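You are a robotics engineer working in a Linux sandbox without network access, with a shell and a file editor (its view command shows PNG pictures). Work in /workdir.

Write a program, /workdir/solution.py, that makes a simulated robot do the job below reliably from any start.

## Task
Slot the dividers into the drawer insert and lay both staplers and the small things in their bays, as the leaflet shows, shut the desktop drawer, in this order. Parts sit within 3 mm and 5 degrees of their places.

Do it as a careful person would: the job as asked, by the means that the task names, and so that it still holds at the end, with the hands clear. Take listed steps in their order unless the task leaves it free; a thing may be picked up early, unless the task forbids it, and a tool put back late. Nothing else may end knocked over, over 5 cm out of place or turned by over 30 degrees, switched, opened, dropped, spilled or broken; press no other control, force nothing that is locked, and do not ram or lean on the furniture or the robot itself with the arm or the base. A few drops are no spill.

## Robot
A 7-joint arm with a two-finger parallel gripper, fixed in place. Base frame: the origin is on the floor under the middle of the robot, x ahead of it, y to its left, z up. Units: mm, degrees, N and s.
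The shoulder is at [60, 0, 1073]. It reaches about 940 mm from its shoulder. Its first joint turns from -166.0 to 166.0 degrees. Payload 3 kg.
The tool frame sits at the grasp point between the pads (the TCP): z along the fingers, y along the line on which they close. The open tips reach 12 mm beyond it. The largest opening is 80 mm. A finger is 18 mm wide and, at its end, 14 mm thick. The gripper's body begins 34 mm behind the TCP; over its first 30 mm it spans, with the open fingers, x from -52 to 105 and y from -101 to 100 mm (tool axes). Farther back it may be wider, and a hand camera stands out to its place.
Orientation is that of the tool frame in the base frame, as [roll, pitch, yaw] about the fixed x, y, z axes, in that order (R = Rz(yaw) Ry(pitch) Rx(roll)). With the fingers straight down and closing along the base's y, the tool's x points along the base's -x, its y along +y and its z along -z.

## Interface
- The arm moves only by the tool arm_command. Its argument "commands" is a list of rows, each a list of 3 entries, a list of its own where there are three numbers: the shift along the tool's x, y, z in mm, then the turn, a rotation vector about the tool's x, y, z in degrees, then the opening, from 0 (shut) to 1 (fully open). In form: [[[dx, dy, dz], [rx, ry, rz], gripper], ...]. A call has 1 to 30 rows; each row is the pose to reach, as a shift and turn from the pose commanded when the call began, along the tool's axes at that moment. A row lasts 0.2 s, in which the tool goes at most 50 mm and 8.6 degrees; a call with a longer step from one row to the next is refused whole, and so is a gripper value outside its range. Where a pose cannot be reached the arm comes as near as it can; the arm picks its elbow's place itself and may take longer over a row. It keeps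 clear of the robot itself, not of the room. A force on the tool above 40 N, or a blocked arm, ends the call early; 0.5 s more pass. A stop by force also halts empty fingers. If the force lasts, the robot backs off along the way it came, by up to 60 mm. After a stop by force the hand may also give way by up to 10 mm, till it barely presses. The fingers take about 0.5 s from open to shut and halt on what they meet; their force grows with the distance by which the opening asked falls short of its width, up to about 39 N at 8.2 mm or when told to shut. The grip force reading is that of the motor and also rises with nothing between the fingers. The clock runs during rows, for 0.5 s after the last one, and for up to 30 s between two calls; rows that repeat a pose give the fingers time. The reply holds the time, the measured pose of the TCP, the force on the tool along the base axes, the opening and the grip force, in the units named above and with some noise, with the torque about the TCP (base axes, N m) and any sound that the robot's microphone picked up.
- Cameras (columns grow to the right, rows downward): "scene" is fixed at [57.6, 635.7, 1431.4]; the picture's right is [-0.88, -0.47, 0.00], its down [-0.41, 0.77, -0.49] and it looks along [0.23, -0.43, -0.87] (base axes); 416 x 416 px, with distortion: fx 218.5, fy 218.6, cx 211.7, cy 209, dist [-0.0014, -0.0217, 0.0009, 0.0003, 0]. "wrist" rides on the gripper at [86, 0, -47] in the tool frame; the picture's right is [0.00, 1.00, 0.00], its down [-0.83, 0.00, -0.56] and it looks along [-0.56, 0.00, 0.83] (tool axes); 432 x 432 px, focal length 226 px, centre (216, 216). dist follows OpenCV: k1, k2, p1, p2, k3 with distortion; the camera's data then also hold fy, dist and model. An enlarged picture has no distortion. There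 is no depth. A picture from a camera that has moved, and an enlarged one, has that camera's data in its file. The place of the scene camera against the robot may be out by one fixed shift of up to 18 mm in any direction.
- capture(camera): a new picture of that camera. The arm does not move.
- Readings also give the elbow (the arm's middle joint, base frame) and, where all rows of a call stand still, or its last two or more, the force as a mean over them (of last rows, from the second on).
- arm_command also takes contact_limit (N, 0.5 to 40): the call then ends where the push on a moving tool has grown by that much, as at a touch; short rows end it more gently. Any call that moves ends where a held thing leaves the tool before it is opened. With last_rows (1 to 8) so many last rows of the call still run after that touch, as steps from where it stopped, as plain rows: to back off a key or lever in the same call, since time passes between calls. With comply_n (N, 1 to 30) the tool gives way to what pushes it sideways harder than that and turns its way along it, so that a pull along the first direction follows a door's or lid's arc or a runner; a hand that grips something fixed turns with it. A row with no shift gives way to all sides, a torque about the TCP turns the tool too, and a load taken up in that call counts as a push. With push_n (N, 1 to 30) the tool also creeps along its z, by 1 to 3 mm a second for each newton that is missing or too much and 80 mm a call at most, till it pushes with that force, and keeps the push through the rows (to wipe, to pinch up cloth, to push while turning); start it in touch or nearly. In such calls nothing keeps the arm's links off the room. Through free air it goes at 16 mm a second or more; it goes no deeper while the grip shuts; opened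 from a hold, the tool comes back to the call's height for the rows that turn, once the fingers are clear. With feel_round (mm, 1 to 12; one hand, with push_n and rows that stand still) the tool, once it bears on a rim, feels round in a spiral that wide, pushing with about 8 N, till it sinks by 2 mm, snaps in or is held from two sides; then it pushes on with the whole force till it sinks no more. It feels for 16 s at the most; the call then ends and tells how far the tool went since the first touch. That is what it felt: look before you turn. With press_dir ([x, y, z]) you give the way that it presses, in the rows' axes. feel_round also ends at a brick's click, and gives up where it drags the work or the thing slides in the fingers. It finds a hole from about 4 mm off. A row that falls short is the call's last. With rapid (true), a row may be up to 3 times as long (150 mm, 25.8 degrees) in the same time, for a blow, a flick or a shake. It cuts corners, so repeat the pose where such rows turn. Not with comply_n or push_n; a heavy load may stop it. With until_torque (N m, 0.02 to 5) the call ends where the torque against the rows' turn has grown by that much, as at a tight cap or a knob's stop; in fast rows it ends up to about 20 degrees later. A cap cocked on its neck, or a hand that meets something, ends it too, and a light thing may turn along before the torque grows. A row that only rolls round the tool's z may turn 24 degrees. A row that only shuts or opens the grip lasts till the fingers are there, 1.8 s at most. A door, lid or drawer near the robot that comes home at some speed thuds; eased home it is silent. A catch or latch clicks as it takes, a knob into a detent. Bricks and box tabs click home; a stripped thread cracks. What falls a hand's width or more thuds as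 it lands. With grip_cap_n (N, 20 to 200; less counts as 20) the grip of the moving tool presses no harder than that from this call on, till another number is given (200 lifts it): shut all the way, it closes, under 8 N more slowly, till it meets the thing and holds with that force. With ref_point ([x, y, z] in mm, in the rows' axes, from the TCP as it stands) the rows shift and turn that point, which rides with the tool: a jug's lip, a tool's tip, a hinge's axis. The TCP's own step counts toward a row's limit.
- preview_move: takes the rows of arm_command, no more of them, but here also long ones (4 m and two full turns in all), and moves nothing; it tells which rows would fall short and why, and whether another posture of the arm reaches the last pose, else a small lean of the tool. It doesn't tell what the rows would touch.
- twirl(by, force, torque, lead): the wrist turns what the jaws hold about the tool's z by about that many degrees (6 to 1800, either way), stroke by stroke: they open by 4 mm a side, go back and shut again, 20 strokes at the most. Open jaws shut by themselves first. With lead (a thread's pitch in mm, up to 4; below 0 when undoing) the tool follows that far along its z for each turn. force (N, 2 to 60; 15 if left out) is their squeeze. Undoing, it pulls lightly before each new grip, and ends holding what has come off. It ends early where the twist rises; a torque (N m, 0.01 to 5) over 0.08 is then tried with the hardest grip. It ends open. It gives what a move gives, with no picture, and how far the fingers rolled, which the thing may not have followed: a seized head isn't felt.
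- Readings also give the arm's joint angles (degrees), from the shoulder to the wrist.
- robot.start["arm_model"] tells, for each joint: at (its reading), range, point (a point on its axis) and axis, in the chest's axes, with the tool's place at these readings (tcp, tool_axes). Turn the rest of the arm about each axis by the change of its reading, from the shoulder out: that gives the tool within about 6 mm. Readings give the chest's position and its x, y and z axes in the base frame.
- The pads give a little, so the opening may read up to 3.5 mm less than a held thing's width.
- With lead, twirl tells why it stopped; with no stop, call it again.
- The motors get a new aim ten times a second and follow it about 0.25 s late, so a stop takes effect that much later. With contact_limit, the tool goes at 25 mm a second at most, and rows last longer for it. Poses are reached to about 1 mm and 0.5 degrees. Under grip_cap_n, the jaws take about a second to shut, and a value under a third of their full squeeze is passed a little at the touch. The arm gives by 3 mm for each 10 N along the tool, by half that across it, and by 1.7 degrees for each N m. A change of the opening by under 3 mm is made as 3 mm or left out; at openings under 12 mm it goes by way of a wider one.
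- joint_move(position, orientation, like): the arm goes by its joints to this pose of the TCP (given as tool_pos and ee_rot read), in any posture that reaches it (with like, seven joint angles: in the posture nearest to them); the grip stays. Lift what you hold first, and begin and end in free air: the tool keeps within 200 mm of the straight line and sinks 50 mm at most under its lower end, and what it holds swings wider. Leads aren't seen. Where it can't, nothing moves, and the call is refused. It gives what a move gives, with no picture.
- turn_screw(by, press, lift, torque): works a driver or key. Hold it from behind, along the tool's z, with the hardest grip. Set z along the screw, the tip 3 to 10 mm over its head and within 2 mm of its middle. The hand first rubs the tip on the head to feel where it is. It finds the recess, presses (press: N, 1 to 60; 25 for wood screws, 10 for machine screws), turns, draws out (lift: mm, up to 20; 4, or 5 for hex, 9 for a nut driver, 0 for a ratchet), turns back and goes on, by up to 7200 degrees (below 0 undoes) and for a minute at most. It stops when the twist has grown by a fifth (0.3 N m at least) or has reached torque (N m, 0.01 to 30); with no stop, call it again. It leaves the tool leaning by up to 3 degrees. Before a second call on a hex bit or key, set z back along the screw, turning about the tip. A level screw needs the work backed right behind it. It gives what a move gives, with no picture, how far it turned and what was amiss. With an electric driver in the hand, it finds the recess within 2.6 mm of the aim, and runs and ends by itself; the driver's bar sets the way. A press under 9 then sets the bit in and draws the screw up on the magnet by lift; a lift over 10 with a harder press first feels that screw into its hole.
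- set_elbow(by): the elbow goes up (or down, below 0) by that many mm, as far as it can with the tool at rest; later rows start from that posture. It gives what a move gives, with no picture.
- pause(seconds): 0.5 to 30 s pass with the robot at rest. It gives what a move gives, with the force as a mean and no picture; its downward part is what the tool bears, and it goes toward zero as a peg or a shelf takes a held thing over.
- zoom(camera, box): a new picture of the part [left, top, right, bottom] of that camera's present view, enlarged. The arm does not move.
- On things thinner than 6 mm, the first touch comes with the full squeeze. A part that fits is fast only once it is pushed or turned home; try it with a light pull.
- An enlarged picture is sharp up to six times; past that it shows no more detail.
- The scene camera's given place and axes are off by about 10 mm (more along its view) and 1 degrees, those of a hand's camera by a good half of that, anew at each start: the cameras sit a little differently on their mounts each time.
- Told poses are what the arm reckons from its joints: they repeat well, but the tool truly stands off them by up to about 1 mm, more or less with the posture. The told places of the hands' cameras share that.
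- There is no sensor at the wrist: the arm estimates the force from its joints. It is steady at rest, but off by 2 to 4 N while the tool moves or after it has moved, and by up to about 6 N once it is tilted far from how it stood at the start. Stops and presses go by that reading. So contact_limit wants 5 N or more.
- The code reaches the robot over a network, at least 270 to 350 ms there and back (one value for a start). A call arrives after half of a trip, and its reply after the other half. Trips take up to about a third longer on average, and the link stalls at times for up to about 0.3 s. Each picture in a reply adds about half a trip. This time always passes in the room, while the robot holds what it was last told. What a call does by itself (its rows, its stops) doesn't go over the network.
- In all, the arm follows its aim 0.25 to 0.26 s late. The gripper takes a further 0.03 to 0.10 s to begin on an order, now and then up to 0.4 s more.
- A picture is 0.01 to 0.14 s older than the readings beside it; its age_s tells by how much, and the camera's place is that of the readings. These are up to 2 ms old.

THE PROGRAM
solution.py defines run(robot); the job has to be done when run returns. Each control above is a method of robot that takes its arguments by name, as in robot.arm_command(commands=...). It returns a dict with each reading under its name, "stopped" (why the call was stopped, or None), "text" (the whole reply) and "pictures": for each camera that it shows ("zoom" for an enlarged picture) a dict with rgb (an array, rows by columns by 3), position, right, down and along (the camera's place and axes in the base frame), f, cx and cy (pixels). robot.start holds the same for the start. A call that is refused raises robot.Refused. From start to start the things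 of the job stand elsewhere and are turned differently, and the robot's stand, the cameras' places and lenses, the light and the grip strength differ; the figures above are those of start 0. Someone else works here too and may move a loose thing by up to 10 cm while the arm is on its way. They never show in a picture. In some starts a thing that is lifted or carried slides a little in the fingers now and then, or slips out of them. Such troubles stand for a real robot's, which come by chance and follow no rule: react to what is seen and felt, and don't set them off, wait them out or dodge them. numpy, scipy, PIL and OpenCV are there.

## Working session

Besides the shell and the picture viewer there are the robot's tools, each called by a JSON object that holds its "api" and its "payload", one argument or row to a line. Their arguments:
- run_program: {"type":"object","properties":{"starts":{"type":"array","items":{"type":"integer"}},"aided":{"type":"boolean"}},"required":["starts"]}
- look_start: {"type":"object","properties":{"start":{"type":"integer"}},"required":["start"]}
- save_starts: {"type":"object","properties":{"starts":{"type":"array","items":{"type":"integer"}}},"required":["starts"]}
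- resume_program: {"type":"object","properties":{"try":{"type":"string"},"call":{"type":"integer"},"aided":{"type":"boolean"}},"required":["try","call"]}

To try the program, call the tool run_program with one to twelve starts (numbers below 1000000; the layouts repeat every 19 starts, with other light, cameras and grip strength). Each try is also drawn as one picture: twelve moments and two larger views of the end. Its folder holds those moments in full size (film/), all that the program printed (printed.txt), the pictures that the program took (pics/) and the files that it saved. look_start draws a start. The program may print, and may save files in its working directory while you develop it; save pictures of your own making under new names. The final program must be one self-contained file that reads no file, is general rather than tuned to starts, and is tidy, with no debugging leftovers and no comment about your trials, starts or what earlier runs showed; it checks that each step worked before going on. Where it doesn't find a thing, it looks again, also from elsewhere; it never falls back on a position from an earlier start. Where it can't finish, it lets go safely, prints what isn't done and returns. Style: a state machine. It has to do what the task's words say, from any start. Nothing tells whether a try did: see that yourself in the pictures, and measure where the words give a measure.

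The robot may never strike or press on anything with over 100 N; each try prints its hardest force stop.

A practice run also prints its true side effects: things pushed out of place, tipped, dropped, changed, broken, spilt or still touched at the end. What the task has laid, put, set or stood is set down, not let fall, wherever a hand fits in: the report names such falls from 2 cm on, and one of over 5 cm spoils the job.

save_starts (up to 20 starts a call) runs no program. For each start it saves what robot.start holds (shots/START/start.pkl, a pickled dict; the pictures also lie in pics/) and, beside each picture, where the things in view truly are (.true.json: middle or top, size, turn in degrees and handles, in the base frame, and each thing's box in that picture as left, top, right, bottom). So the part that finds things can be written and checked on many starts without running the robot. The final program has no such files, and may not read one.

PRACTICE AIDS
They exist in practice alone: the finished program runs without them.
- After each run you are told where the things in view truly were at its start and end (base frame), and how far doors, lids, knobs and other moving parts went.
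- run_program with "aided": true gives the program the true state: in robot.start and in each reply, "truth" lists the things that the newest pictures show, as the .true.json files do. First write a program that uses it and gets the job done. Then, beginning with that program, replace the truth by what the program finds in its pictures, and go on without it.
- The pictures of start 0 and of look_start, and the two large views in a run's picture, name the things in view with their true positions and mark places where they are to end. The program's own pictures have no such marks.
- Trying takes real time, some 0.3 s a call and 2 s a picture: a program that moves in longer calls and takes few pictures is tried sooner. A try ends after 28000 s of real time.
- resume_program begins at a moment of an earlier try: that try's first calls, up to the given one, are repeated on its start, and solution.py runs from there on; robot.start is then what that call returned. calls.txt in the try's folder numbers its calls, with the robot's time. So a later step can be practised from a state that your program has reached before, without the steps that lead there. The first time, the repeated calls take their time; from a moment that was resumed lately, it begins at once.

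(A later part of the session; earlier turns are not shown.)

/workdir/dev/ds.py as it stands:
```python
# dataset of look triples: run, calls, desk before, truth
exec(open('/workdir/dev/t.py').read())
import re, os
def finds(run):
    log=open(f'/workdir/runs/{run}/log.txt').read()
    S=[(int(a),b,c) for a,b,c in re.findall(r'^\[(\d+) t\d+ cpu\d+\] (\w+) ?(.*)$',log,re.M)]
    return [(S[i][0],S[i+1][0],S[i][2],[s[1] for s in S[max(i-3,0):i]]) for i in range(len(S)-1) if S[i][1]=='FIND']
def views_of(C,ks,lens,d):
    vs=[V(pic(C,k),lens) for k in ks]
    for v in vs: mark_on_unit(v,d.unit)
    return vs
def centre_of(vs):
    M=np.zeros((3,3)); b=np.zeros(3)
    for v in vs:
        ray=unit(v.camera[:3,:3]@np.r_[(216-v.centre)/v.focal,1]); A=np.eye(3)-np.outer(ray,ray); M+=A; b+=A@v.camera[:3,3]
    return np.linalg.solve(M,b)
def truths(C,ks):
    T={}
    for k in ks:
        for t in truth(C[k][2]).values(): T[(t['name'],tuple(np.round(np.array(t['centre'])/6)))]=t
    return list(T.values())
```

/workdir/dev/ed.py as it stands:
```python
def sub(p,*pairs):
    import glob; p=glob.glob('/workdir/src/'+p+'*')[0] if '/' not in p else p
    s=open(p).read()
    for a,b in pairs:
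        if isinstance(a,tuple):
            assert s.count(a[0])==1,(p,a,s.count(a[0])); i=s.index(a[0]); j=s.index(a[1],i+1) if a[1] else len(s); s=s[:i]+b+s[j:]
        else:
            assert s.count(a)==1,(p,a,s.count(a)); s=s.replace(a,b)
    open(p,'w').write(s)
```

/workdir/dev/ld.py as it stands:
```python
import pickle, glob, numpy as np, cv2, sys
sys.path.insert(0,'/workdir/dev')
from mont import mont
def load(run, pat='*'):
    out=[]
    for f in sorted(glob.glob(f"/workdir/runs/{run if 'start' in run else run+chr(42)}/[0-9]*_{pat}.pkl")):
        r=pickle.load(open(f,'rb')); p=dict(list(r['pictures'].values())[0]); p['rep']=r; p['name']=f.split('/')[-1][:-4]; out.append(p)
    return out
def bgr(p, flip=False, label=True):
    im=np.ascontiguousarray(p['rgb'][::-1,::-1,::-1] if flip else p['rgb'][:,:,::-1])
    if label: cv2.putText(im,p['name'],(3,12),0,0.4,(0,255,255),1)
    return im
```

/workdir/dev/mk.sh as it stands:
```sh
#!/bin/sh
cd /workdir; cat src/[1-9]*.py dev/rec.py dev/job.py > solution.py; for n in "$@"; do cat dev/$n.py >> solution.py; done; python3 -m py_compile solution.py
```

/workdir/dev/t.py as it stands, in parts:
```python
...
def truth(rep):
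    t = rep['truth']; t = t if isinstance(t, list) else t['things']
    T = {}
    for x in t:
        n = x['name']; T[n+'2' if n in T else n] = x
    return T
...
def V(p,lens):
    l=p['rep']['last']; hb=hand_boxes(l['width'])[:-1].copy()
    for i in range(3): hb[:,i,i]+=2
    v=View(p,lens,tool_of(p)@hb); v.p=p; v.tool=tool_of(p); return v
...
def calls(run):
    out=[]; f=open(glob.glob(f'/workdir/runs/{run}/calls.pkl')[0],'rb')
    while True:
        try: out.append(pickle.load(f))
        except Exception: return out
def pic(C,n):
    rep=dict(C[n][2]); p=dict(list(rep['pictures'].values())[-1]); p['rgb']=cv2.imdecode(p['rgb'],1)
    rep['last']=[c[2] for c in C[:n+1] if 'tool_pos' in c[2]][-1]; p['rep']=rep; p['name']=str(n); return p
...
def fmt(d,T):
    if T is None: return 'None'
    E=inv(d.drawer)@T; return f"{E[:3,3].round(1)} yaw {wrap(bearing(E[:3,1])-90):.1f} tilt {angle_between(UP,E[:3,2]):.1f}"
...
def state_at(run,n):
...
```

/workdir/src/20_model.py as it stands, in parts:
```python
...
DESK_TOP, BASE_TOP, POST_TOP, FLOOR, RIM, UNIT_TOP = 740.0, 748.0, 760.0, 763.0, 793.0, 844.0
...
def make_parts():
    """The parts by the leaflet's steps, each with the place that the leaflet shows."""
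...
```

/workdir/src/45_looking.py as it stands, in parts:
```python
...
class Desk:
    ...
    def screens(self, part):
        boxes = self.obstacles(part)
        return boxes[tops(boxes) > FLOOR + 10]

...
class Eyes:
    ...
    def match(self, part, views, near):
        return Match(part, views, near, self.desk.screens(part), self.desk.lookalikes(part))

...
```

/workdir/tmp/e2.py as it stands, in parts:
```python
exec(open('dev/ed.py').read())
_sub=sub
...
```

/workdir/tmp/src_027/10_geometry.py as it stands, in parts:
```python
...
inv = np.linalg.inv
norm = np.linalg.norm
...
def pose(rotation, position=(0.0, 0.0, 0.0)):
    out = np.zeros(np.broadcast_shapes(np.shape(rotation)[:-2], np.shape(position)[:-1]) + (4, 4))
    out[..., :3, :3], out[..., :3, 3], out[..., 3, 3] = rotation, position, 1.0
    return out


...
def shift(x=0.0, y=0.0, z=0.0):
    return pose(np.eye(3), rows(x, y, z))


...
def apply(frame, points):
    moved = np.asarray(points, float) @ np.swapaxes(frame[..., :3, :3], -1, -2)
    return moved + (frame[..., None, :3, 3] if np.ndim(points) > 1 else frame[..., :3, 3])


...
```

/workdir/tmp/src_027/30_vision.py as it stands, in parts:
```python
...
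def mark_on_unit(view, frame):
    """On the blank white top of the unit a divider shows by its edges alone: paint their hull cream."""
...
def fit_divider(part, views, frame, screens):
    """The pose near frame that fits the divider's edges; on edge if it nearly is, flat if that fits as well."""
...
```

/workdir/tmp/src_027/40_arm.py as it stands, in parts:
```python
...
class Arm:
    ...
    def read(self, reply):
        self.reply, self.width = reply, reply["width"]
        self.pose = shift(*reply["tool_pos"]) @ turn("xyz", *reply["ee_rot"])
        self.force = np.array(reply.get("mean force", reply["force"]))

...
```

```bash
cd /workdir && sed -n 1,30p src/10_geometry.py; grep -n "^def \|^class " src/30_vision.py | tr '\n' ' '; echo; sed -n '/^def fit_divider/,/^def recognise/p' src/30_vision.py; sed -n '/    def levelled/,/    def /p' src/30_vision.py
```

```text
import itertools
import math
from dataclasses import dataclass, field, replace
from enum import Enum, auto

import cv2
import numpy as np
from scipy.spatial import ConvexHull
from scipy.spatial.transform import Rotation

# ---------------------------------------------------------------------------------------
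# Geometry. A pose is a 4x4 matrix; a box is the 4x4 matrix that maps the cube [-1, 1]^3
# onto it. Lengths are in mm, angles in degrees.
# ---------------------------------------------------------------------------------------

inv = np.linalg.inv
norm = np.linalg.norm
UP = np.array([0.0, 0.0, 1.0])
CUBE = np.array(list(itertools.product((-1.0, 1.0), repeat=3)))
NO_BOXES = np.zeros((0, 4, 4))


def pose(rotation, position=(0.0, 0.0, 0.0)):
    out = np.zeros(np.broadcast_shapes(np.shape(rotation)[:-2], np.shape(position)[:-1]) + (4, 4))
    out[..., :3, :3], out[..., :3, 3], out[..., 3, 3] = rotation, position, 1.0
    return out


def rows(*columns):
    return np.stack(np.broadcast_arrays(*columns), axis=-1).astype(float)
5:def ramp(values, low, high): 9:def sample(image, pixels): 21:class Lens: 27:class View: 65:def colour_map(rgb, kind): 90:def edge_samples(view, frame, edges, screens, spacing=4.0): 105:def nearest_steps(image, pixels, normals, reach): 122:class Fit: 128:def fit_edges(views, outline, frame, slack, reaches, screens=NO_BOXES, mount_slack=None, noise=1.0): 176:def climb(score, start, spread, rounds=10, crowd=200): 191:def best_of(score, groups, spread): 198:def lattice(xs, ys, z): 210:def spot_drawer(view): 223:def spot_standing(views, standing, guess, most_turn, lookalikes): 239:def insert_outline(view, frame): 249:def unit_outline(view, frame): 253:def drawer_outline(view, frame): 257:def edge_sides(mesh, eye): 263:def silhouette(mesh, view, frame): 268:def covered(view, boxes, grow=0): 279:def mark_on_unit(view, frame): 293:def enclosed(mesh, view, sums, frames, lines=32): 312:def blobs(view, part, lookalikes, height): 323:def crossing(views, part, near, lookalikes): 335:def lowest(part, frames): 340:def squared(part, frame): 350:def level_slack(frame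): 356:class Match: 416:def part_outline(part): 427:def long_edges(part, views, frame, screens): 440:def fit_divider(part, views, frame, screens): 459:def fit_thing(match, frame, in_bay): 472:def notch_marks(views, frame, screens): 485:def recognise(part, views, frame, screens): 504:def fit_held_end(view, frame, end): 
def fit_divider(part, views, frame, screens):
    """The pose near frame that fits the divider's edges; on edge if it nearly is, flat if that fits as well."""
    def fit(start, flat=False):
        slack = level_slack(start) if flat else (4, 6, 4, 2, 0 if abs(start[2, 0]) < 0.4 else 5, 2)
        return fit_edges(views, part_outline(part), start, slack, (7, 4, 2, 1.5), screens)

    roll = math.degrees(math.atan(frame[2, 0] / frame[2, 2])) if abs(frame[2, 0]) < 0.4 else 0.0
    top = shift(z=math.copysign(18, frame[2, 2]))
    best = fit(frame @ top @ turn("y", roll) @ inv(top))
    along, clear = long_edges(part, views, best.pose, screens)
    slide = max(range(-60, 61), key=lambda y: (abs(along - y) < part.size[1] / 2) @ (clear - 0.5) - 0.01 * abs(y))
    if abs(slide) > 4:
        best = max(best, fit(best.pose @ shift(y=slide)), key=lambda found: found.support * found.count)
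    if abs(best.pose[2, 0]) < 0.97:
        return best
    flat = fit(squared(part, best.pose), flat=True)
    return flat if flat.support > 0.93 * best.support else best


def fit_thing(match, frame, in_bay):
    """The pose near frame that fits the thing's outline; lying square if that fits as well.

    Close to the floor of a bay there is nothing that could hold it at a slant.
    """
    level = match.levelled(frame)
    scores = match(np.array([level, frame]))
    settled = in_bay and abs(frame - level)[2, 3] < 7 and frame[2, :3] @ level[2, :3] > 0.9
    square = scores[0] > (0.85 if settled else 0.97) * scores[1]
    start, slack = (level, level_slack(level)) if square else (frame, (2, 2, 2, 3, 3, 3))
    return fit_edges(match.views, part_outline(match.part), start, slack, (3, 2, 1.5), match.screens)


def notch_marks(views, frame, screens):
    """How clearly a notch shows in the middle of a divider's top and bottom edge; 1 means undecided."""
    marks = [[], []]
    for view, (k, edge) in itertools.product(views, enumerate((1, -1))):
        face = 2 * np.sign(apply(inv(frame), view.camera[:3, 3])[0])
        points = apply(frame, rows(face, np.arange(-9, 10)[:, None], edge * np.array([8, 11, 14, 16.5])))
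        if view.shows(points.reshape(-1, 3), screens).all():
            profile = np.log(sample(view.map("pale"), view.project(points)) + 0.3)
            steps = np.array([profile[:-10], profile[10:]]) - profile[5:-5]
            marks[k].append(np.maximum(steps.min(0), -steps.max(0)).clip(0).mean(1).max() / 0.12)
    return [max(found, default=1.0) for found in marks]


def recognise(part, views, frame, screens):
    def levelled(self, frame):
        """The best pose near frame in which the part lies square on one of the surfaces."""
        start = squared(self.part, frame)
        lie = pose(start[:3, :3])
        return climb(lambda frames: self(frames @ lie), shift(*start[:3, 3]), (3, 3, 0, 0, 0, 3), 8, 80)[0] @ lie


def part_outline(part):
    """A thing shows by its colour; of a divider the faces that look up are the lightest."""
    def outline(view, frame):
```

```bash
cd /workdir && cat > tmp/e.py <<'E'
exec(open('dev/ed.py').read())
sub('30',('''    return flat if flat.support > 0.93 * best.support else best
''','''    on_unit = abs(best.pose[2, 3] - UNIT_TOP) < 6
    return flat if flat.support > (0.6 if on_unit else 0.93) * best.support else best
'''))
E
python3 tmp/e.py && dev/mk.sh && cat > tmp/q.py <<'E'
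exec(open('/workdir/dev/ds.py').read())
import re
for path in sorted(glob.glob('/workdir/runs/02[78]*')):
    r=path.split('/')[-1]; L=open(path+'/log.txt').read().split('\n'); C=None
    for i,l in enumerate(L):
        m=re.match(r'   seen \[ *(\S+) +(\S+) +(\S+) *\]',l)
        if m and 840<float(m[3])<851:
            n=int(re.match(r'\[(\d+)',L[i+1])[1]); name=L[i+1].split('] ')[1].split(' ',1)[1]
            C=C or calls(r); lens,d=state_at(r,n); p=[p for p in d.parts if p.name==name][0]
            vs=[V(pic(C,k),lens) for k in [k for k in range(n+1) if C[k][0]=='zoom'][-3:]]
            for v in vs: mark_on_unit(v,d.unit)
            f=fit_divider(p,vs,p.pose,d.screens(p)); print(r[-2:],n,fmt(d,f.pose),'%.2f'%f.support,'|',l[7:48],l.split('TRUE')[1][:22])
E
python3 tmp/q.py
```

```text
55 78 [  0.7 100.5 846. ] yaw 89.9 tilt 90.0 0.87 |  [  0.7 100.8 844.4] yaw 89.9 tilt 94.7 |  [  2.2  99.5 846. ] y
64 249 [ -0.5 100.  846. ] yaw 90.1 tilt 90.0 0.88 |  [ -0.5 100.  846. ] yaw 90.1 tilt 90.0 |  [  0.2  99.9 846. ] y
64 347 [ -0.2 100.  846. ] yaw 89.9 tilt 90.0 0.86 |  [ -0.2 100.2 844.6] yaw 89.9 tilt 97.6 |  [  0.2  99.9 846. ] y
65 94 [ -0.5  99.6 846. ] yaw 90.7 tilt 90.0 0.94 |  [ -0.5  99.6 846. ] yaw 90.7 tilt 90.0 |  [ -2.1 100.6 846. ] y
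65 246 [  1.2  98.8 846. ] yaw -90.2 tilt 90.0 0.90 |  [  1.2  99.  844.8] yaw -90.2 tilt 86.2   [ -0.6 100.6 846. ] y
67 253 [ -0.3  98.3 846. ] yaw -90.7 tilt 90.0 0.85 |  [ -0.3  98.5 844.4] yaw -90.7 tilt 98.0   [ -0.1  98.7 846. ] y
69 255 [  0.5 100.4 846. ] yaw -89.6 tilt 90.0 0.88 |  [  0.5 100.4 846. ] yaw -89.6 tilt 90.0   [  0.   99.9 846. ] y
73 421 [ -0.3 100.  846. ] yaw 90.2 tilt 90.0 0.88 |  [ -0.3 100.  846. ] yaw 90.2 tilt 90.0 |  [ -0.1 100.2 846. ] y
75 109 [ -1.2  97.6 846. ] yaw 89.3 tilt 90.0 0.84 |  [ -1.1  98.1 844.2] yaw 89.3 tilt 94.9 |  [ -0.8  97.5 846. ] y
65 83 [  0.9 100.2 846. ] yaw -89.6 tilt 90.0 0.86 |  [  0.8 100.4 844.8] yaw -89.5 tilt 97.3   [  0.1 101.3 846. ] y
```

{"api": "run_program", "payload": {
  "starts": [76,77,78,79,80,81,82,83,84,85,86,87],
  "aided": true
}}

```text
start 76: the program ran to its end; ended at 879 s after 406 calls; force stops 0; side effects: none; picture: runs/029_start76/film.png
truly, at the start (base frame, mm): plain divider middle [140.0, 727.0, 766.0], turned -59.0 degrees; plain divider middle [177.0, 666.0, 766.0], turned -59.0 degrees; notched divider middle [196.0, 635.0, 766.0], turned -59.0 degrees; short divider middle [160.0, 697.0, 766.0], turned -59.0 degrees; red stapler middle [559.0, 354.0, 773.0], turned 135.0 degrees; blue stapler middle [573.0, 270.0, 773.0], turned -48.0 degrees; yellow staple refill middle [641.0, 149.0, 758.0], turned 61.0 degrees; green staple remover middle [729.0, 223.0, 762.0], turned 41.0 degrees; orange tape roll middle [730.0, 310.0, 757.0], turned -45.0 degrees; desktop drawer middle [358.0, 485.0, 777.0], slid to 200.0 (shut 0.0, open 200.0); stationery board middle [615.0, 297.0, 744.0], turned -45.0 degrees
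truly, at the end (base frame, mm): plain divider middle [485.0, 712.0, 781.0], turned -45.0 degrees; plain divider middle [535.0, 663.0, 781.0], turned -45.0 degrees; notched divider middle [586.0, 612.0, 781.0], turned 135.0 degrees; short divider middle [587.0, 611.0, 781.0], turned -135.0 degrees; red stapler middle [459.0, 737.0, 788.0], turned 135.0 degrees; blue stapler middle [511.0, 687.0, 788.0], turned 135.0 degrees; yellow staple refill middle [527.0, 603.0, 774.0], turned -45.0 degrees; green staple remover middle [595.0, 671.0, 780.0], turned -45.0 degrees; orange tape roll middle [579.0, 551.0, 772.0], turned -45.0 degrees; desktop drawer middle [499.0, 626.0, 777.0], slid to -0.0 (shut 0.0, open 200.0); desktop drawer unit middle [541.0, 668.0, 792.0], turned -45.0 degrees; drawer insert middle [537.0, 661.0, 776.0], turned -45.0 degrees; divider rack middle [169.0, 678.0, 750.0], turned -58.0 degrees; stationery board middle [615.0, 297.0, 744.0], turned -45.0 degrees; drawer leaflet middle [686.0, 867.0, 873.0], turned -41.0 degrees
truly, parts that move: desktop drawer slides from 0 (shut) to 200 (open) mm: 200 at the start, -0 to 200 on the way, -0 at the end

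start 77: the program ran to its end; ended at 934 s after 428 calls; force stops 0; side effects: none; picture: runs/029_start77/film.png
truly, at the start (base frame, mm): plain divider middle [76.0, 671.0, 766.0], turned -41.0 degrees; plain divider middle [130.0, 623.0, 766.0], turned -41.0 degrees; notched divider middle [157.0, 599.0, 766.0], turned -41.0 degrees; short divider middle [104.0, 648.0, 766.0], turned -41.0 degrees; red stapler middle [523.0, 318.0, 773.0], turned 135.0 degrees; blue stapler middle [574.0, 267.0, 773.0], turned 135.0 degrees; yellow staple refill middle [556.0, 122.0, 759.0], turned 83.0 degrees; green staple remover middle [633.0, 213.0, 765.0], turned -45.0 degrees; orange tape roll middle [682.0, 142.0, 749.0], turned 109.0 degrees; desktop drawer middle [322.0, 450.0, 777.0], slid to 200.0 (shut 0.0, open 200.0)
truly, at the end (base frame, mm): plain divider middle [448.0, 678.0, 781.0], turned -45.0 degrees; plain divider middle [497.0, 628.0, 781.0], turned -45.0 degrees; notched divider middle [547.0, 577.0, 781.0], turned -45.0 degrees; short divider middle [548.0, 576.0, 781.0], turned -135.0 degrees; red stapler middle [422.0, 704.0, 788.0], turned 135.0 degrees; blue stapler middle [472.0, 653.0, 788.0], turned 135.0 degrees; yellow staple refill middle [488.0, 569.0, 774.0], turned -45.0 degrees; green staple remover middle [556.0, 636.0, 780.0], turned -45.0 degrees; orange tape roll middle [540.0, 517.0, 772.0], turned 137.0 degrees; desktop drawer middle [464.0, 591.0, 777.0], slid to -0.0 (shut 0.0, open 200.0); desktop drawer unit middle [505.0, 633.0, 792.0], turned -45.0 degrees; drawer insert middle [498.0, 627.0, 776.0], turned -45.0 degrees; divider rack middle [116.0, 636.0, 750.0], turned -42.0 degrees; stationery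 board middle [580.0, 262.0, 744.0], turned -45.0 degrees; drawer leaflet middle [708.0, 791.0, 873.0], turned -44.0 degrees
truly, parts that move: desktop drawer slides from 0 (shut) to 200 (open) mm: 200 at the start, -0 to 200 on the way, -0 at the end

start 78: the program ran to its end; ended at 874 s after 413 calls; force stops 0; side effects: none; picture: runs/029_start78/film.png
truly, at the start (base frame, mm): plain divider middle [597.0, 323.0, 766.0], turned -90.0 degrees; plain divider middle [596.0, 251.0, 766.0], turned -90.0 degrees; notched divider middle [596.0, 215.0, 766.0], turned -90.0 degrees; short divider middle [598.0, 287.0, 766.0], turned -90.0 degrees; red stapler middle [645.0, -245.0, 773.0], turned 90.0 degrees; blue stapler middle [645.0, -317.0, 773.0], turned 90.0 degrees; yellow staple refill middle [573.0, -418.0, 759.0], turned 21.0 degrees; green staple remover middle [670.0, -390.0, 765.0], turned 32.0 degrees; orange tape roll middle [700.0, -483.0, 749.0], turned -114.0 degrees; desktop drawer middle [596.0, -10.0, 777.0], slid to 200.0 (shut 0.0, open 200.0); drawer insert middle [647.0, -10.0, 776.0], turned -90.0 degrees
truly, at the end (base frame, mm): plain divider middle [847.0, 60.0, 781.0], turned -90.0 degrees; plain divider middle [847.0, -10.0, 781.0], turned -90.0 degrees; notched divider middle [846.0, -81.0, 781.0], turned -90.0 degrees; short divider middle [847.0, -83.0, 781.0], turned 180.0 degrees; red stapler middle [846.0, 98.0, 788.0], turned 90.0 degrees; blue stapler middle [846.0, 26.0, 788.0], turned 90.0 degrees; yellow staple refill middle [799.0, -46.0, 774.0], turned -90.0 degrees; green staple remover middle [894.0, -45.0, 780.0], turned -91.0 degrees; orange tape roll middle [798.0, -119.0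, 772.0], turned -22.0 degrees; desktop drawer middle [796.0, -10.0, 777.0], slid to -0.0 (shut 0.0, open 200.0); desktop drawer unit middle [855.0, -10.0, 792.0], turned -90.0 degrees; drawer insert middle [846.0, -12.0, 776.0], turned -90.0 degrees; divider rack middle [596.0, 269.0, 750.0], turned -90.0 degrees; stationery board middle [645.0, -325.0, 744.0], turned -90.0 degrees; drawer leaflet middle [1103.0, 16.0, 873.0], turned -88.0 degrees
truly, parts that move: desktop drawer slides from 0 (shut) to 200 (open) mm: 200 at the start, -0 to 200 on the way, -0 at the end

start 79: the program ran to its end; ended at 790 s after 381 calls; force stops 0; side effects: none; picture: runs/029_start79/film.png
truly, at the start (base frame, mm): plain divider middle [225.0, 606.0, 766.0], turned -52.0 degrees; plain divider middle [270.0, 549.0, 766.0], turned -52.0 degrees; notched divider middle [292.0, 521.0, 766.0], turned -52.0 degrees; short divider middle [248.0, 578.0, 766.0], turned -52.0 degrees; red stapler middle [665.0, 247.0, 773.0], turned 135.0 degrees; blue stapler middle [716.0, 197.0, 773.0], turned 135.0 degrees; yellow staple refill middle [717.0, 93.0, 759.0], turned -150.0 degrees; green staple remover middle [802.0, 112.0, 765.0], turned -67.0 degrees; orange tape roll middle [836.0, 204.0, 757.0], turned -45.0 degrees; desktop drawer middle [464.0, 379.0, 777.0], slid to 200.0 (shut 0.0, open 200.0); stationery board middle [721.0, 191.0, 744.0], turned -45.0 degrees
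truly, at the end (base frame, mm): plain divider middle [589.0, 606.0, 781.0], turned -45.0 degrees; plain divider middle [639.0, 557.0, 781.0], turned 135.0 degrees; notched divider middle [689.0, 507.0, 781.0], turned 135.0 degrees; short divider middle [690.0, 505.0, 781.0], turned -135.0 degrees; red stapler middle [564.0, 632.0, 788.0], turned 135.0 degrees; blue stapler middle [614.0, 582.0, 788.0], turned 135.0 degrees; yellow staple refill middle [630.0, 498.0, 774.0], turned -45.0 degrees; green staple remover middle [698.0, 565.0, 780.0], turned -45.0 degrees; orange tape roll middle [681.0, 446.0, 772.0], turned 45.0 degrees; desktop drawer middle [605.0, 520.0, 777.0], slid to -0.0 (shut 0.0, open 200.0); desktop drawer unit middle [647.0, 562.0, 792.0], turned -45.0 degrees; drawer insert middle [640.0, 556.0, 776.0], turned -45.0 degrees; divider rack middle [258.0, 563.0, 750.0], turned -52.0 degrees; stationery board middle [721.0, 191.0, 744.0], turned -45.0 degrees; drawer leaflet middle [856.0, 692.0, 873.0], turned -46.0 degrees
truly, parts that move: desktop drawer slides from 0 (shut) to 200 (open) mm: 200 at the start, -0 to 200 on the way, -0 at the end

start 80: the program ran to its end; ended at 892 s after 428 calls; force stops 0; side effects: none; picture: runs/029_start80/film.png
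truly, at the start (base frame, mm): plain divider middle [180.0, 770.0, 766.0], turned -40.0 degrees; plain divider middle [235.0, 723.0, 766.0], turned -40.0 degrees; notched divider middle [263.0, 700.0, 766.0], turned -40.0 degrees; short divider middle [209.0, 748.0, 766.0], turned -40.0 degrees; red stapler middle [559.0, 354.0, 773.0], turned 135.0 degrees; blue stapler middle [610.0, 303.0, 773.0], turned 135.0 degrees; yellow staple refill middle [771.0, 310.0, 759.0], turned -106.0 degrees; green staple remover middle [665.0, 274.0, 765.0], turned 141.0 degrees; orange tape roll middle [733.0, 226.0, 754.0], turned -138.0 degrees; desktop drawer middle [358.0, 485.0, 777.0], slid to 200.0 (shut 0.0, open 200.0); stationery board middle [615.0, 297.0, 744.0], turned -45.0 degrees; drawer insert middle [394.0, 521.0, 776.0], turned -45.0 degrees
truly, at the end (base frame, mm): plain divider middle [533.0, 665.0, 781.0], turned -45.0 degrees; notched divider middle [583.0, 614.0, 781.0], turned -45.0 degrees; short divider middle [584.0, 613.0, 781.0], turned -135.0 degrees; blue stapler middle [507.0, 689.0, 788.0], turned 135.0 degrees; yellow staple refill middle [524.0, 606.0, 774.0], turned -45.0 degrees; green staple remover middle [590.0, 673.0, 780.0], turned -45.0 degrees; orange tape roll middle [575.0, 554.0, 772.0], turned -82.0 degrees; desktop drawer middle [499.0, 626.0, 777.0], slid to -0.0 (shut 0.0, open 200.0); desktop drawer unit middle [541.0, 668.0, 792.0], turned -45.0 degrees; drawer insert middle [534.0, 664.0, 776.0], turned -45.0 degrees; divider rack middle [221.0, 735.0, 750.0], turned -41.0 degrees; stationery board middle [615.0, 297.0, 744.0], turned -45.0 degrees; drawer leaflet middle [767.0, 792.0, 873.0], turned -47.0 degrees
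truly, parts that move: desktop drawer slides from 0 (shut) to 200 (open) mm: 200 at the start, -0 to 200 on the way, -0 at the end

start 81: the program ran to its end; ended at 953 s after 440 calls; force stops 0; side effects: none; picture: runs/029_start81/film.png
truly, at the start (base frame, mm): plain divider middle [110.0, 689.0, 766.0], turned -50.0 degrees; plain divider middle [156.0, 634.0, 766.0], turned -50.0 degrees; notched divider middle [179.0, 607.0, 766.0], turned -50.0 degrees; short divider middle [134.0, 663.0, 766.0], turned -50.0 degrees; red stapler middle [523.0, 318.0, 773.0], turned 135.0 degrees; blue stapler middle [574.0, 267.0, 773.0], turned 135.0 degrees; yellow staple refill middle [599.0, 107.0, 757.0], turned 114.0 degrees; green staple remover middle [693.0, 180.0, 762.0], turned -5.0 degrees; orange tape roll middle [694.0, 274.0, 757.0], turned -45.0 degrees; desktop drawer middle [322.0, 450.0, 777.0], slid to 200.0 (shut 0.0, open 200.0); stationery board middle [580.0, 262.0, 744.0], turned -45.0 degrees
truly, at the end (base frame, mm): plain divider middle [499.0, 629.0, 781.0], turned -44.0 degrees; notched divider middle [549.0, 579.0, 781.0], turned -44.0 degrees; short divider middle [550.0, 577.0, 781.0], turned -134.0 degrees; blue stapler middle [472.0, 653.0, 788.0], turned 135.0 degrees; yellow staple refill middle [490.0, 570.0, 774.0], turned -44.0 degrees; green staple remover middle [556.0, 639.0, 780.0], turned -43.0 degrees; desktop drawer middle [464.0, 591.0, 777.0], slid to -0.0 (shut 0.0, open 200.0); desktop drawer unit middle [505.0, 633.0, 792.0], turned -45.0 degrees; drawer insert middle [499.0, 628.0, 776.0], turned -44.0 degrees; divider rack middle [144.0, 648.0, 750.0], turned -50.0 degrees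; stationery board middle [580.0, 262.0, 744.0], turned -45.0 degrees; drawer leaflet middle [664.0, 815.0, 873.0], turned -42.0 degrees
truly, parts that move: desktop drawer slides from 0 (shut) to 200 (open) mm: 200 at the start, -0 to 200 on the way, -0 at the end

start 82: the program ran to its end; ended at 818 s after 391 calls; force stops 0; side effects: none; picture: runs/029_start82/film.png
truly, at the start (base frame, mm): plain divider middle [303.0, 680.0, 766.0], turned -50.0 degrees; plain divider middle [349.0, 624.0, 766.0], turned -50.0 degrees; notched divider middle [372.0, 597.0, 766.0], turned -50.0 degrees; short divider middle [327.0, 653.0, 766.0], turned -50.0 degrees; red stapler middle [700.0, 283.0, 773.0], turned 135.0 degrees; blue stapler middle [751.0, 232.0, 773.0], turned 135.0 degrees; yellow staple refill middle [745.0, 89.0, 759.0], turned 93.0 degrees; green staple remover middle [841.0, 135.0, 764.0], turned -104.0 degrees; orange tape roll middle [877.0, 209.0, 757.0], turned -64.0 degrees; desktop drawer middle [499.0, 414.0, 777.0], slid to 200.0 (shut 0.0, open 200.0)
truly, at the end (base frame, mm): plain divider middle [627.0, 642.0, 781.0], turned -45.0 degrees; plain divider middle [677.0, 593.0, 781.0], turned -45.0 degrees; notched divider middle [728.0, 543.0, 781.0], turned -45.0 degrees; short divider middle [730.0, 541.0, 781.0], turned -135.0 degrees; blue stapler middle [651.0, 617.0, 788.0], turned 135.0 degrees; yellow staple refill middle [670.0, 535.0, 774.0], turned -44.0 degrees; green staple remover middle [737.0, 602.0, 780.0], turned -45.0 degrees; orange tape roll middle [723.0, 482.0, 772.0], turned 86.0 degrees; desktop drawer middle [640.0, 556.0, 777.0], slid to -0.0 (shut 0.0, open 200.0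); desktop drawer unit middle [682.0, 598.0, 792.0], turned -45.0 degrees; drawer insert middle [679.0, 592.0, 776.0], turned -45.0 degrees; divider rack middle [338.0, 638.0, 750.0], turned -50.0 degrees; stationery board middle [757.0, 226.0, 744.0], turned -45.0 degrees; drawer leaflet middle [881.0, 745.0, 873.0], turned -44.0 degrees
truly, parts that move: desktop drawer slides from 0 (shut) to 200 (open) mm: 200 at the start, -0 to 200 on the way, -0 at the end

start 83: the program ran to its end; ended at 898 s after 410 calls; force stops 0; side effects: none; picture: runs/029_start83/film.png
truly, at the start (base frame, mm): plain divider middle [154.0, 524.0, 766.0], turned -46.0 degrees; plain divider middle [204.0, 473.0, 766.0], turned -46.0 degrees; notched divider middle [229.0, 447.0, 766.0], turned -46.0 degrees; short divider middle [180.0, 500.0, 766.0], turned -46.0 degrees; red stapler middle [594.0, 177.0, 773.0], turned 135.0 degrees; blue stapler middle [694.0, 238.0, 773.0], turned -132.0 degrees; yellow staple refill middle [629.0, -39.0, 758.0], turned 27.0 degrees; green staple remover middle [746.0, 31.0, 762.0], turned -66.0 degrees; orange tape roll middle [803.0, 98.0, 755.0], turned -88.0 degrees; desktop drawer middle [393.0, 308.0, 777.0], slid to 200.0 (shut 0.0, open 200.0); stationery board middle [651.0, 120.0, 744.0], turned -45.0 degrees
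truly, at the end (base frame, mm): plain divider middle [518.0, 538.0, 781.0], turned -45.0 degrees; plain divider middle [568.0, 488.0, 781.0], turned -45.0 degrees; notched divider middle [618.0, 437.0, 781.0], turned -45.0 degrees; short divider middle [619.0, 435.0, 781.0], turned -135.0 degrees; red stapler middle [493.0, 564.0, 788.0], turned 135.0 degrees; blue stapler middle [544.0, 513.0, 788.0], turned 135.0 degrees; yellow staple refill middle [558.0, 429.0, 774.0], turned -45.0 degrees; green staple remover middle [626.0, 495.0, 780.0], turned -45.0 degrees; orange tape roll middle [609.0, 375.0, 772.0], turned -90.0 degrees; desktop drawer middle [534.0, 450.0, 777.0], slid to -0.0 (shut 0.0, open 200.0); desktop drawer unit middle [576.0, 492.0, 792.0], turned -45.0 degrees; drawer insert middle [569.0, 486.0, 776.0], turned -45.0 degrees; divider rack middle [191.0, 486.0, 750.0], turned -46.0 degrees; stationery board middle [651.0, 120.0, 744.0], turned -45.0 degrees; drawer leaflet middle [756.0, 670.0, 873.0], turned -46.0 degrees
truly, parts that move: desktop drawer slides from 0 (shut) to 200 (open) mm: 200 at the start, -0 to 200 on the way, -0 at the end

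start 84: the program ran to its end; ended at 841 s after 388 calls; force stops 0; side effects: none; picture: runs/029_start84/film.png
truly, at the start (base frame, mm): plain divider middle [245.0, 701.0, 766.0], turned -33.0 degrees; plain divider middle [305.0, 661.0, 766.0], turned -33.0 degrees; notched divider middle [335.0, 642.0, 766.0], turned -33.0 degrees; short divider middle [276.0, 682.0, 766.0], turned -33.0 degrees; red stapler middle [665.0, 318.0, 773.0], turned 135.0 degrees; blue stapler middle [716.0, 267.0, 773.0], turned 135.0 degrees; yellow staple refill middle [663.0, 148.0, 759.0], turned 80.0 degrees; green staple remover middle [860.0, 181.0, 757.0], turned -6.0 degrees; orange tape roll middle [836.0, 274.0, 757.0], turned -45.0 degrees; desktop drawer middle [464.0, 450.0, 777.0], slid to 200.0 (shut 0.0, open 200.0); drawer insert middle [500.0, 486.0, 776.0], turned -45.0 degrees; divider rack middle [290.0, 671.0, 750.0], turned -33.0 degrees; desktop drawer unit middle [647.0, 633.0, 792.0], turned -45.0 degrees; stationery board middle [721.0, 262.0, 744.0], turned -45.0 degrees
truly, at the end (base frame, mm): plain divider middle [592.0, 677.0, 781.0], turned -45.0 degrees; plain divider middle [642.0, 627.0, 781.0], turned -45.0 degrees; notched divider middle [692.0, 577.0, 781.0], turned -45.0 degrees; short divider middle [693.0, 576.0, 781.0], turned -135.0 degrees; red stapler middle [565.0, 702.0, 788.0], turned 135.0 degrees; blue stapler middle [616.0, 652.0, 788.0], turned 135.0 degrees; yellow staple refill middle [633.0, 569.0, 774.0], turned -45.0 degrees; green staple remover middle [699.0, 636.0, 780.0], turned -44.0 degrees; orange tape roll middle [684.0, 516.0, 772.0], turned 135.0 degrees; desktop drawer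 middle [605.0, 591.0, 777.0], slid to -0.0 (shut 0.0, open 200.0); desktop drawer unit middle [647.0, 633.0, 792.0], turned -45.0 degrees; drawer insert middle [643.0, 626.0, 776.0], turned -45.0 degrees; divider rack middle [290.0, 671.0, 750.0], turned -33.0 degrees; stationery board middle [721.0, 262.0, 744.0], turned -45.0 degrees; drawer leaflet middle [823.0, 804.0, 873.0], turned -45.0 degrees
truly, parts that move: desktop drawer slides from 0 (shut) to 200 (open) mm: 200 at the start, -0 to 200 on the way, -0 at the end

start 85: the program ran to its end; ended at 863 s after 401 calls; force stops 0; side effects: none; picture: runs/029_start85/film.png
truly, at the start (base frame, mm): plain divider middle [192.0, 700.0, 766.0], turned -47.0 degrees; plain divider middle [240.0, 647.0, 766.0], turned -47.0 degrees; notched divider middle [265.0, 620.0, 766.0], turned -47.0 degrees; short divider middle [217.0, 674.0, 766.0], turned -47.0 degrees; red stapler middle [559.0, 283.0, 773.0], turned 135.0 degrees; blue stapler middle [609.0, 232.0, 773.0], turned 135.0 degrees; yellow staple refill middle [616.0, 54.0, 757.0], turned -30.0 degrees; green staple remover middle [736.0, 130.0, 757.0], turned 149.0 degrees; orange tape roll middle [730.0, 239.0, 757.0], turned -45.0 degrees; desktop drawer middle [358.0, 414.0, 777.0], slid to 200.0 (shut 0.0, open 200.0); stationery board middle [615.0, 226.0, 744.0], turned -45.0 degrees
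truly, at the end (base frame, mm): plain divider middle [486.0, 641.0, 781.0], turned -45.0 degrees; plain divider middle [536.0, 592.0, 781.0], turned -45.0 degrees; notched divider middle [585.0, 541.0, 781.0], turned -45.0 degrees; short divider middle [587.0, 540.0, 781.0], turned -135.0 degrees; red stapler middle [459.0, 667.0, 788.0], turned 135.0 degrees; blue stapler middle [510.0, 616.0, 788.0], turned 135.0 degrees; yellow staple refill middle [527.0, 533.0, 774.0], turned -45.0 degrees; green staple remover middle [594.0, 600.0, 780.0], turned -45.0 degrees; orange tape roll middle [579.0, 481.0, 772.0], turned -9.0 degrees; desktop drawer middle [499.0, 556.0, 777.0], slid to -0.0 (shut 0.0, open 200.0); desktop drawer unit middle [541.0, 598.0, 792.0], turned -45.0 degrees; drawer insert middle [536.0, 590.0, 776.0], turned -45.0 degrees; divider rack middle [229.0, 659.0, 750.0], turned -47.0 degrees; stationery board middle [615.0, 226.0, 744.0], turned -45.0 degrees; drawer leaflet middle [712.0, 786.0, 873.0], turned -44.0 degrees
truly, parts that move: desktop drawer slides from 0 (shut) to 200 (open) mm: 200 at the start, -0 to 200 on the way, -0 at the end

start 86: the program ran to its end; ended at 855 s after 400 calls; force stops 0; side effects: none; picture: runs/029_start86/film.png
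truly, at the start (base frame, mm): plain divider middle [161.0, 672.0, 766.0], turned -48.0 degrees; plain divider middle [209.0, 619.0, 766.0], turned -48.0 degrees; notched divider middle [233.0, 592.0, 766.0], turned -48.0 degrees; short divider middle [186.0, 647.0, 766.0], turned -48.0 degrees; red stapler middle [559.0, 283.0, 773.0], turned 135.0 degrees; blue stapler middle [609.0, 232.0, 773.0], turned 135.0 degrees; yellow staple refill middle [632.0, 93.0, 759.0], turned 30.0 degrees; green staple remover middle [688.0, 195.0, 765.0], turned -125.0 degrees; orange tape roll middle [786.0, 156.0, 749.0], turned 4.0 degrees; desktop drawer middle [358.0, 414.0, 777.0], slid to 200.0 (shut 0.0, open 200.0); drawer insert middle [394.0, 451.0, 776.0], turned -45.0 degrees; stationery board middle [615.0, 226.0, 744.0], turned -45.0 degrees; desktop drawer unit middle [541.0, 598.0, 792.0], turned -45.0 degrees
truly, at the end (base frame, mm): plain divider middle [535.0, 592.0, 781.0], turned -45.0 degrees; notched divider middle [586.0, 541.0, 781.0], turned -45.0 degrees; short divider middle [587.0, 540.0, 781.0], turned -135.0 degrees; blue stapler middle [510.0, 617.0, 788.0], turned 135.0 degrees; yellow staple refill middle [527.0, 533.0, 774.0], turned -45.0 degrees; green staple remover middle [595.0, 600.0, 780.0], turned -45.0 degrees; desktop drawer middle [499.0, 556.0, 777.0], slid to -0.0 (shut 0.0, open 200.0); desktop drawer unit middle [541.0, 598.0, 792.0], turned -45.0 degrees; drawer insert middle [536.0, 590.0, 776.0], turned -45.0 degrees; divider rack middle [197.0, 632.0, 750.0], turned -48.0 degrees; stationery board middle [615.0, 226.0, 744.0], turned -45.0 degrees; drawer leaflet middle [674.0, 808.0, 873.0], turned -46.0 degrees
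truly, parts that move: desktop drawer slides from 0 (shut) to 200 (open) mm: 200 at the start, -0 to 200 on the way, -0 at the end

start 87: the program ran to its end; ended at 965 s after 447 calls; force stops 0; side effects: none; picture: runs/029_start87/film.png
truly, at the start (base frame, mm): plain divider middle [288.0, 730.0, 766.0], turned -49.0 degrees; plain divider middle [335.0, 675.0, 766.0], turned -49.0 degrees; notched divider middle [359.0, 648.0, 766.0], turned -49.0 degrees; short divider middle [313.0, 703.0, 766.0], turned -49.0 degrees; red stapler middle [665.0, 318.0, 773.0], turned 135.0 degrees; blue stapler middle [737.0, 305.0, 773.0], turned -54.0 degrees; yellow staple refill middle [728.0, 172.0, 759.0], turned -96.0 degrees; green staple remover middle [816.0, 138.0, 757.0], turned 55.0 degrees; orange tape roll middle [787.0, 244.0, 757.0], turned -11.0 degrees; desktop drawer middle [464.0, 450.0, 777.0], slid to 200.0 (shut 0.0, open 200.0); divider rack middle [323.0, 689.0, 750.0], turned -49.0 degrees
truly, at the end (base frame, mm): plain divider middle [592.0, 678.0, 781.0], turned -46.0 degrees; plain divider middle [641.0, 628.0, 781.0], turned -46.0 degrees; notched divider middle [691.0, 577.0, 781.0], turned -46.0 degrees; short divider middle [692.0, 576.0, 781.0], turned -136.0 degrees; red stapler middle [566.0, 705.0, 788.0], turned 134.0 degrees; blue stapler middle [616.0, 653.0, 788.0], turned 135.0 degrees; yellow staple refill middle [631.0, 569.0, 774.0], turned -46.0 degrees; green staple remover middle [701.0, 637.0, 780.0], turned -46.0 degrees; orange tape roll middle [683.0, 516.0, 772.0], turned 84.0 degrees; desktop drawer middle [605.0, 591.0, 777.0], slid to -0.0 (shut 0.0, open 200.0); desktop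 drawer unit middle [647.0, 633.0, 792.0], turned -45.0 degrees; drawer insert middle [642.0, 627.0, 776.0], turned -46.0 degrees; divider rack middle [324.0, 689.0, 750.0], turned -49.0 degrees; stationery board middle [721.0, 262.0, 744.0], turned -45.0 degrees; drawer leaflet middle [787.0, 837.0, 873.0], turned -47.0 degrees
truly, parts that move: desktop drawer slides from 0 (shut) to 200 (open) mm: 200 at the start, -0 to 200 on the way, -0 at the end
```

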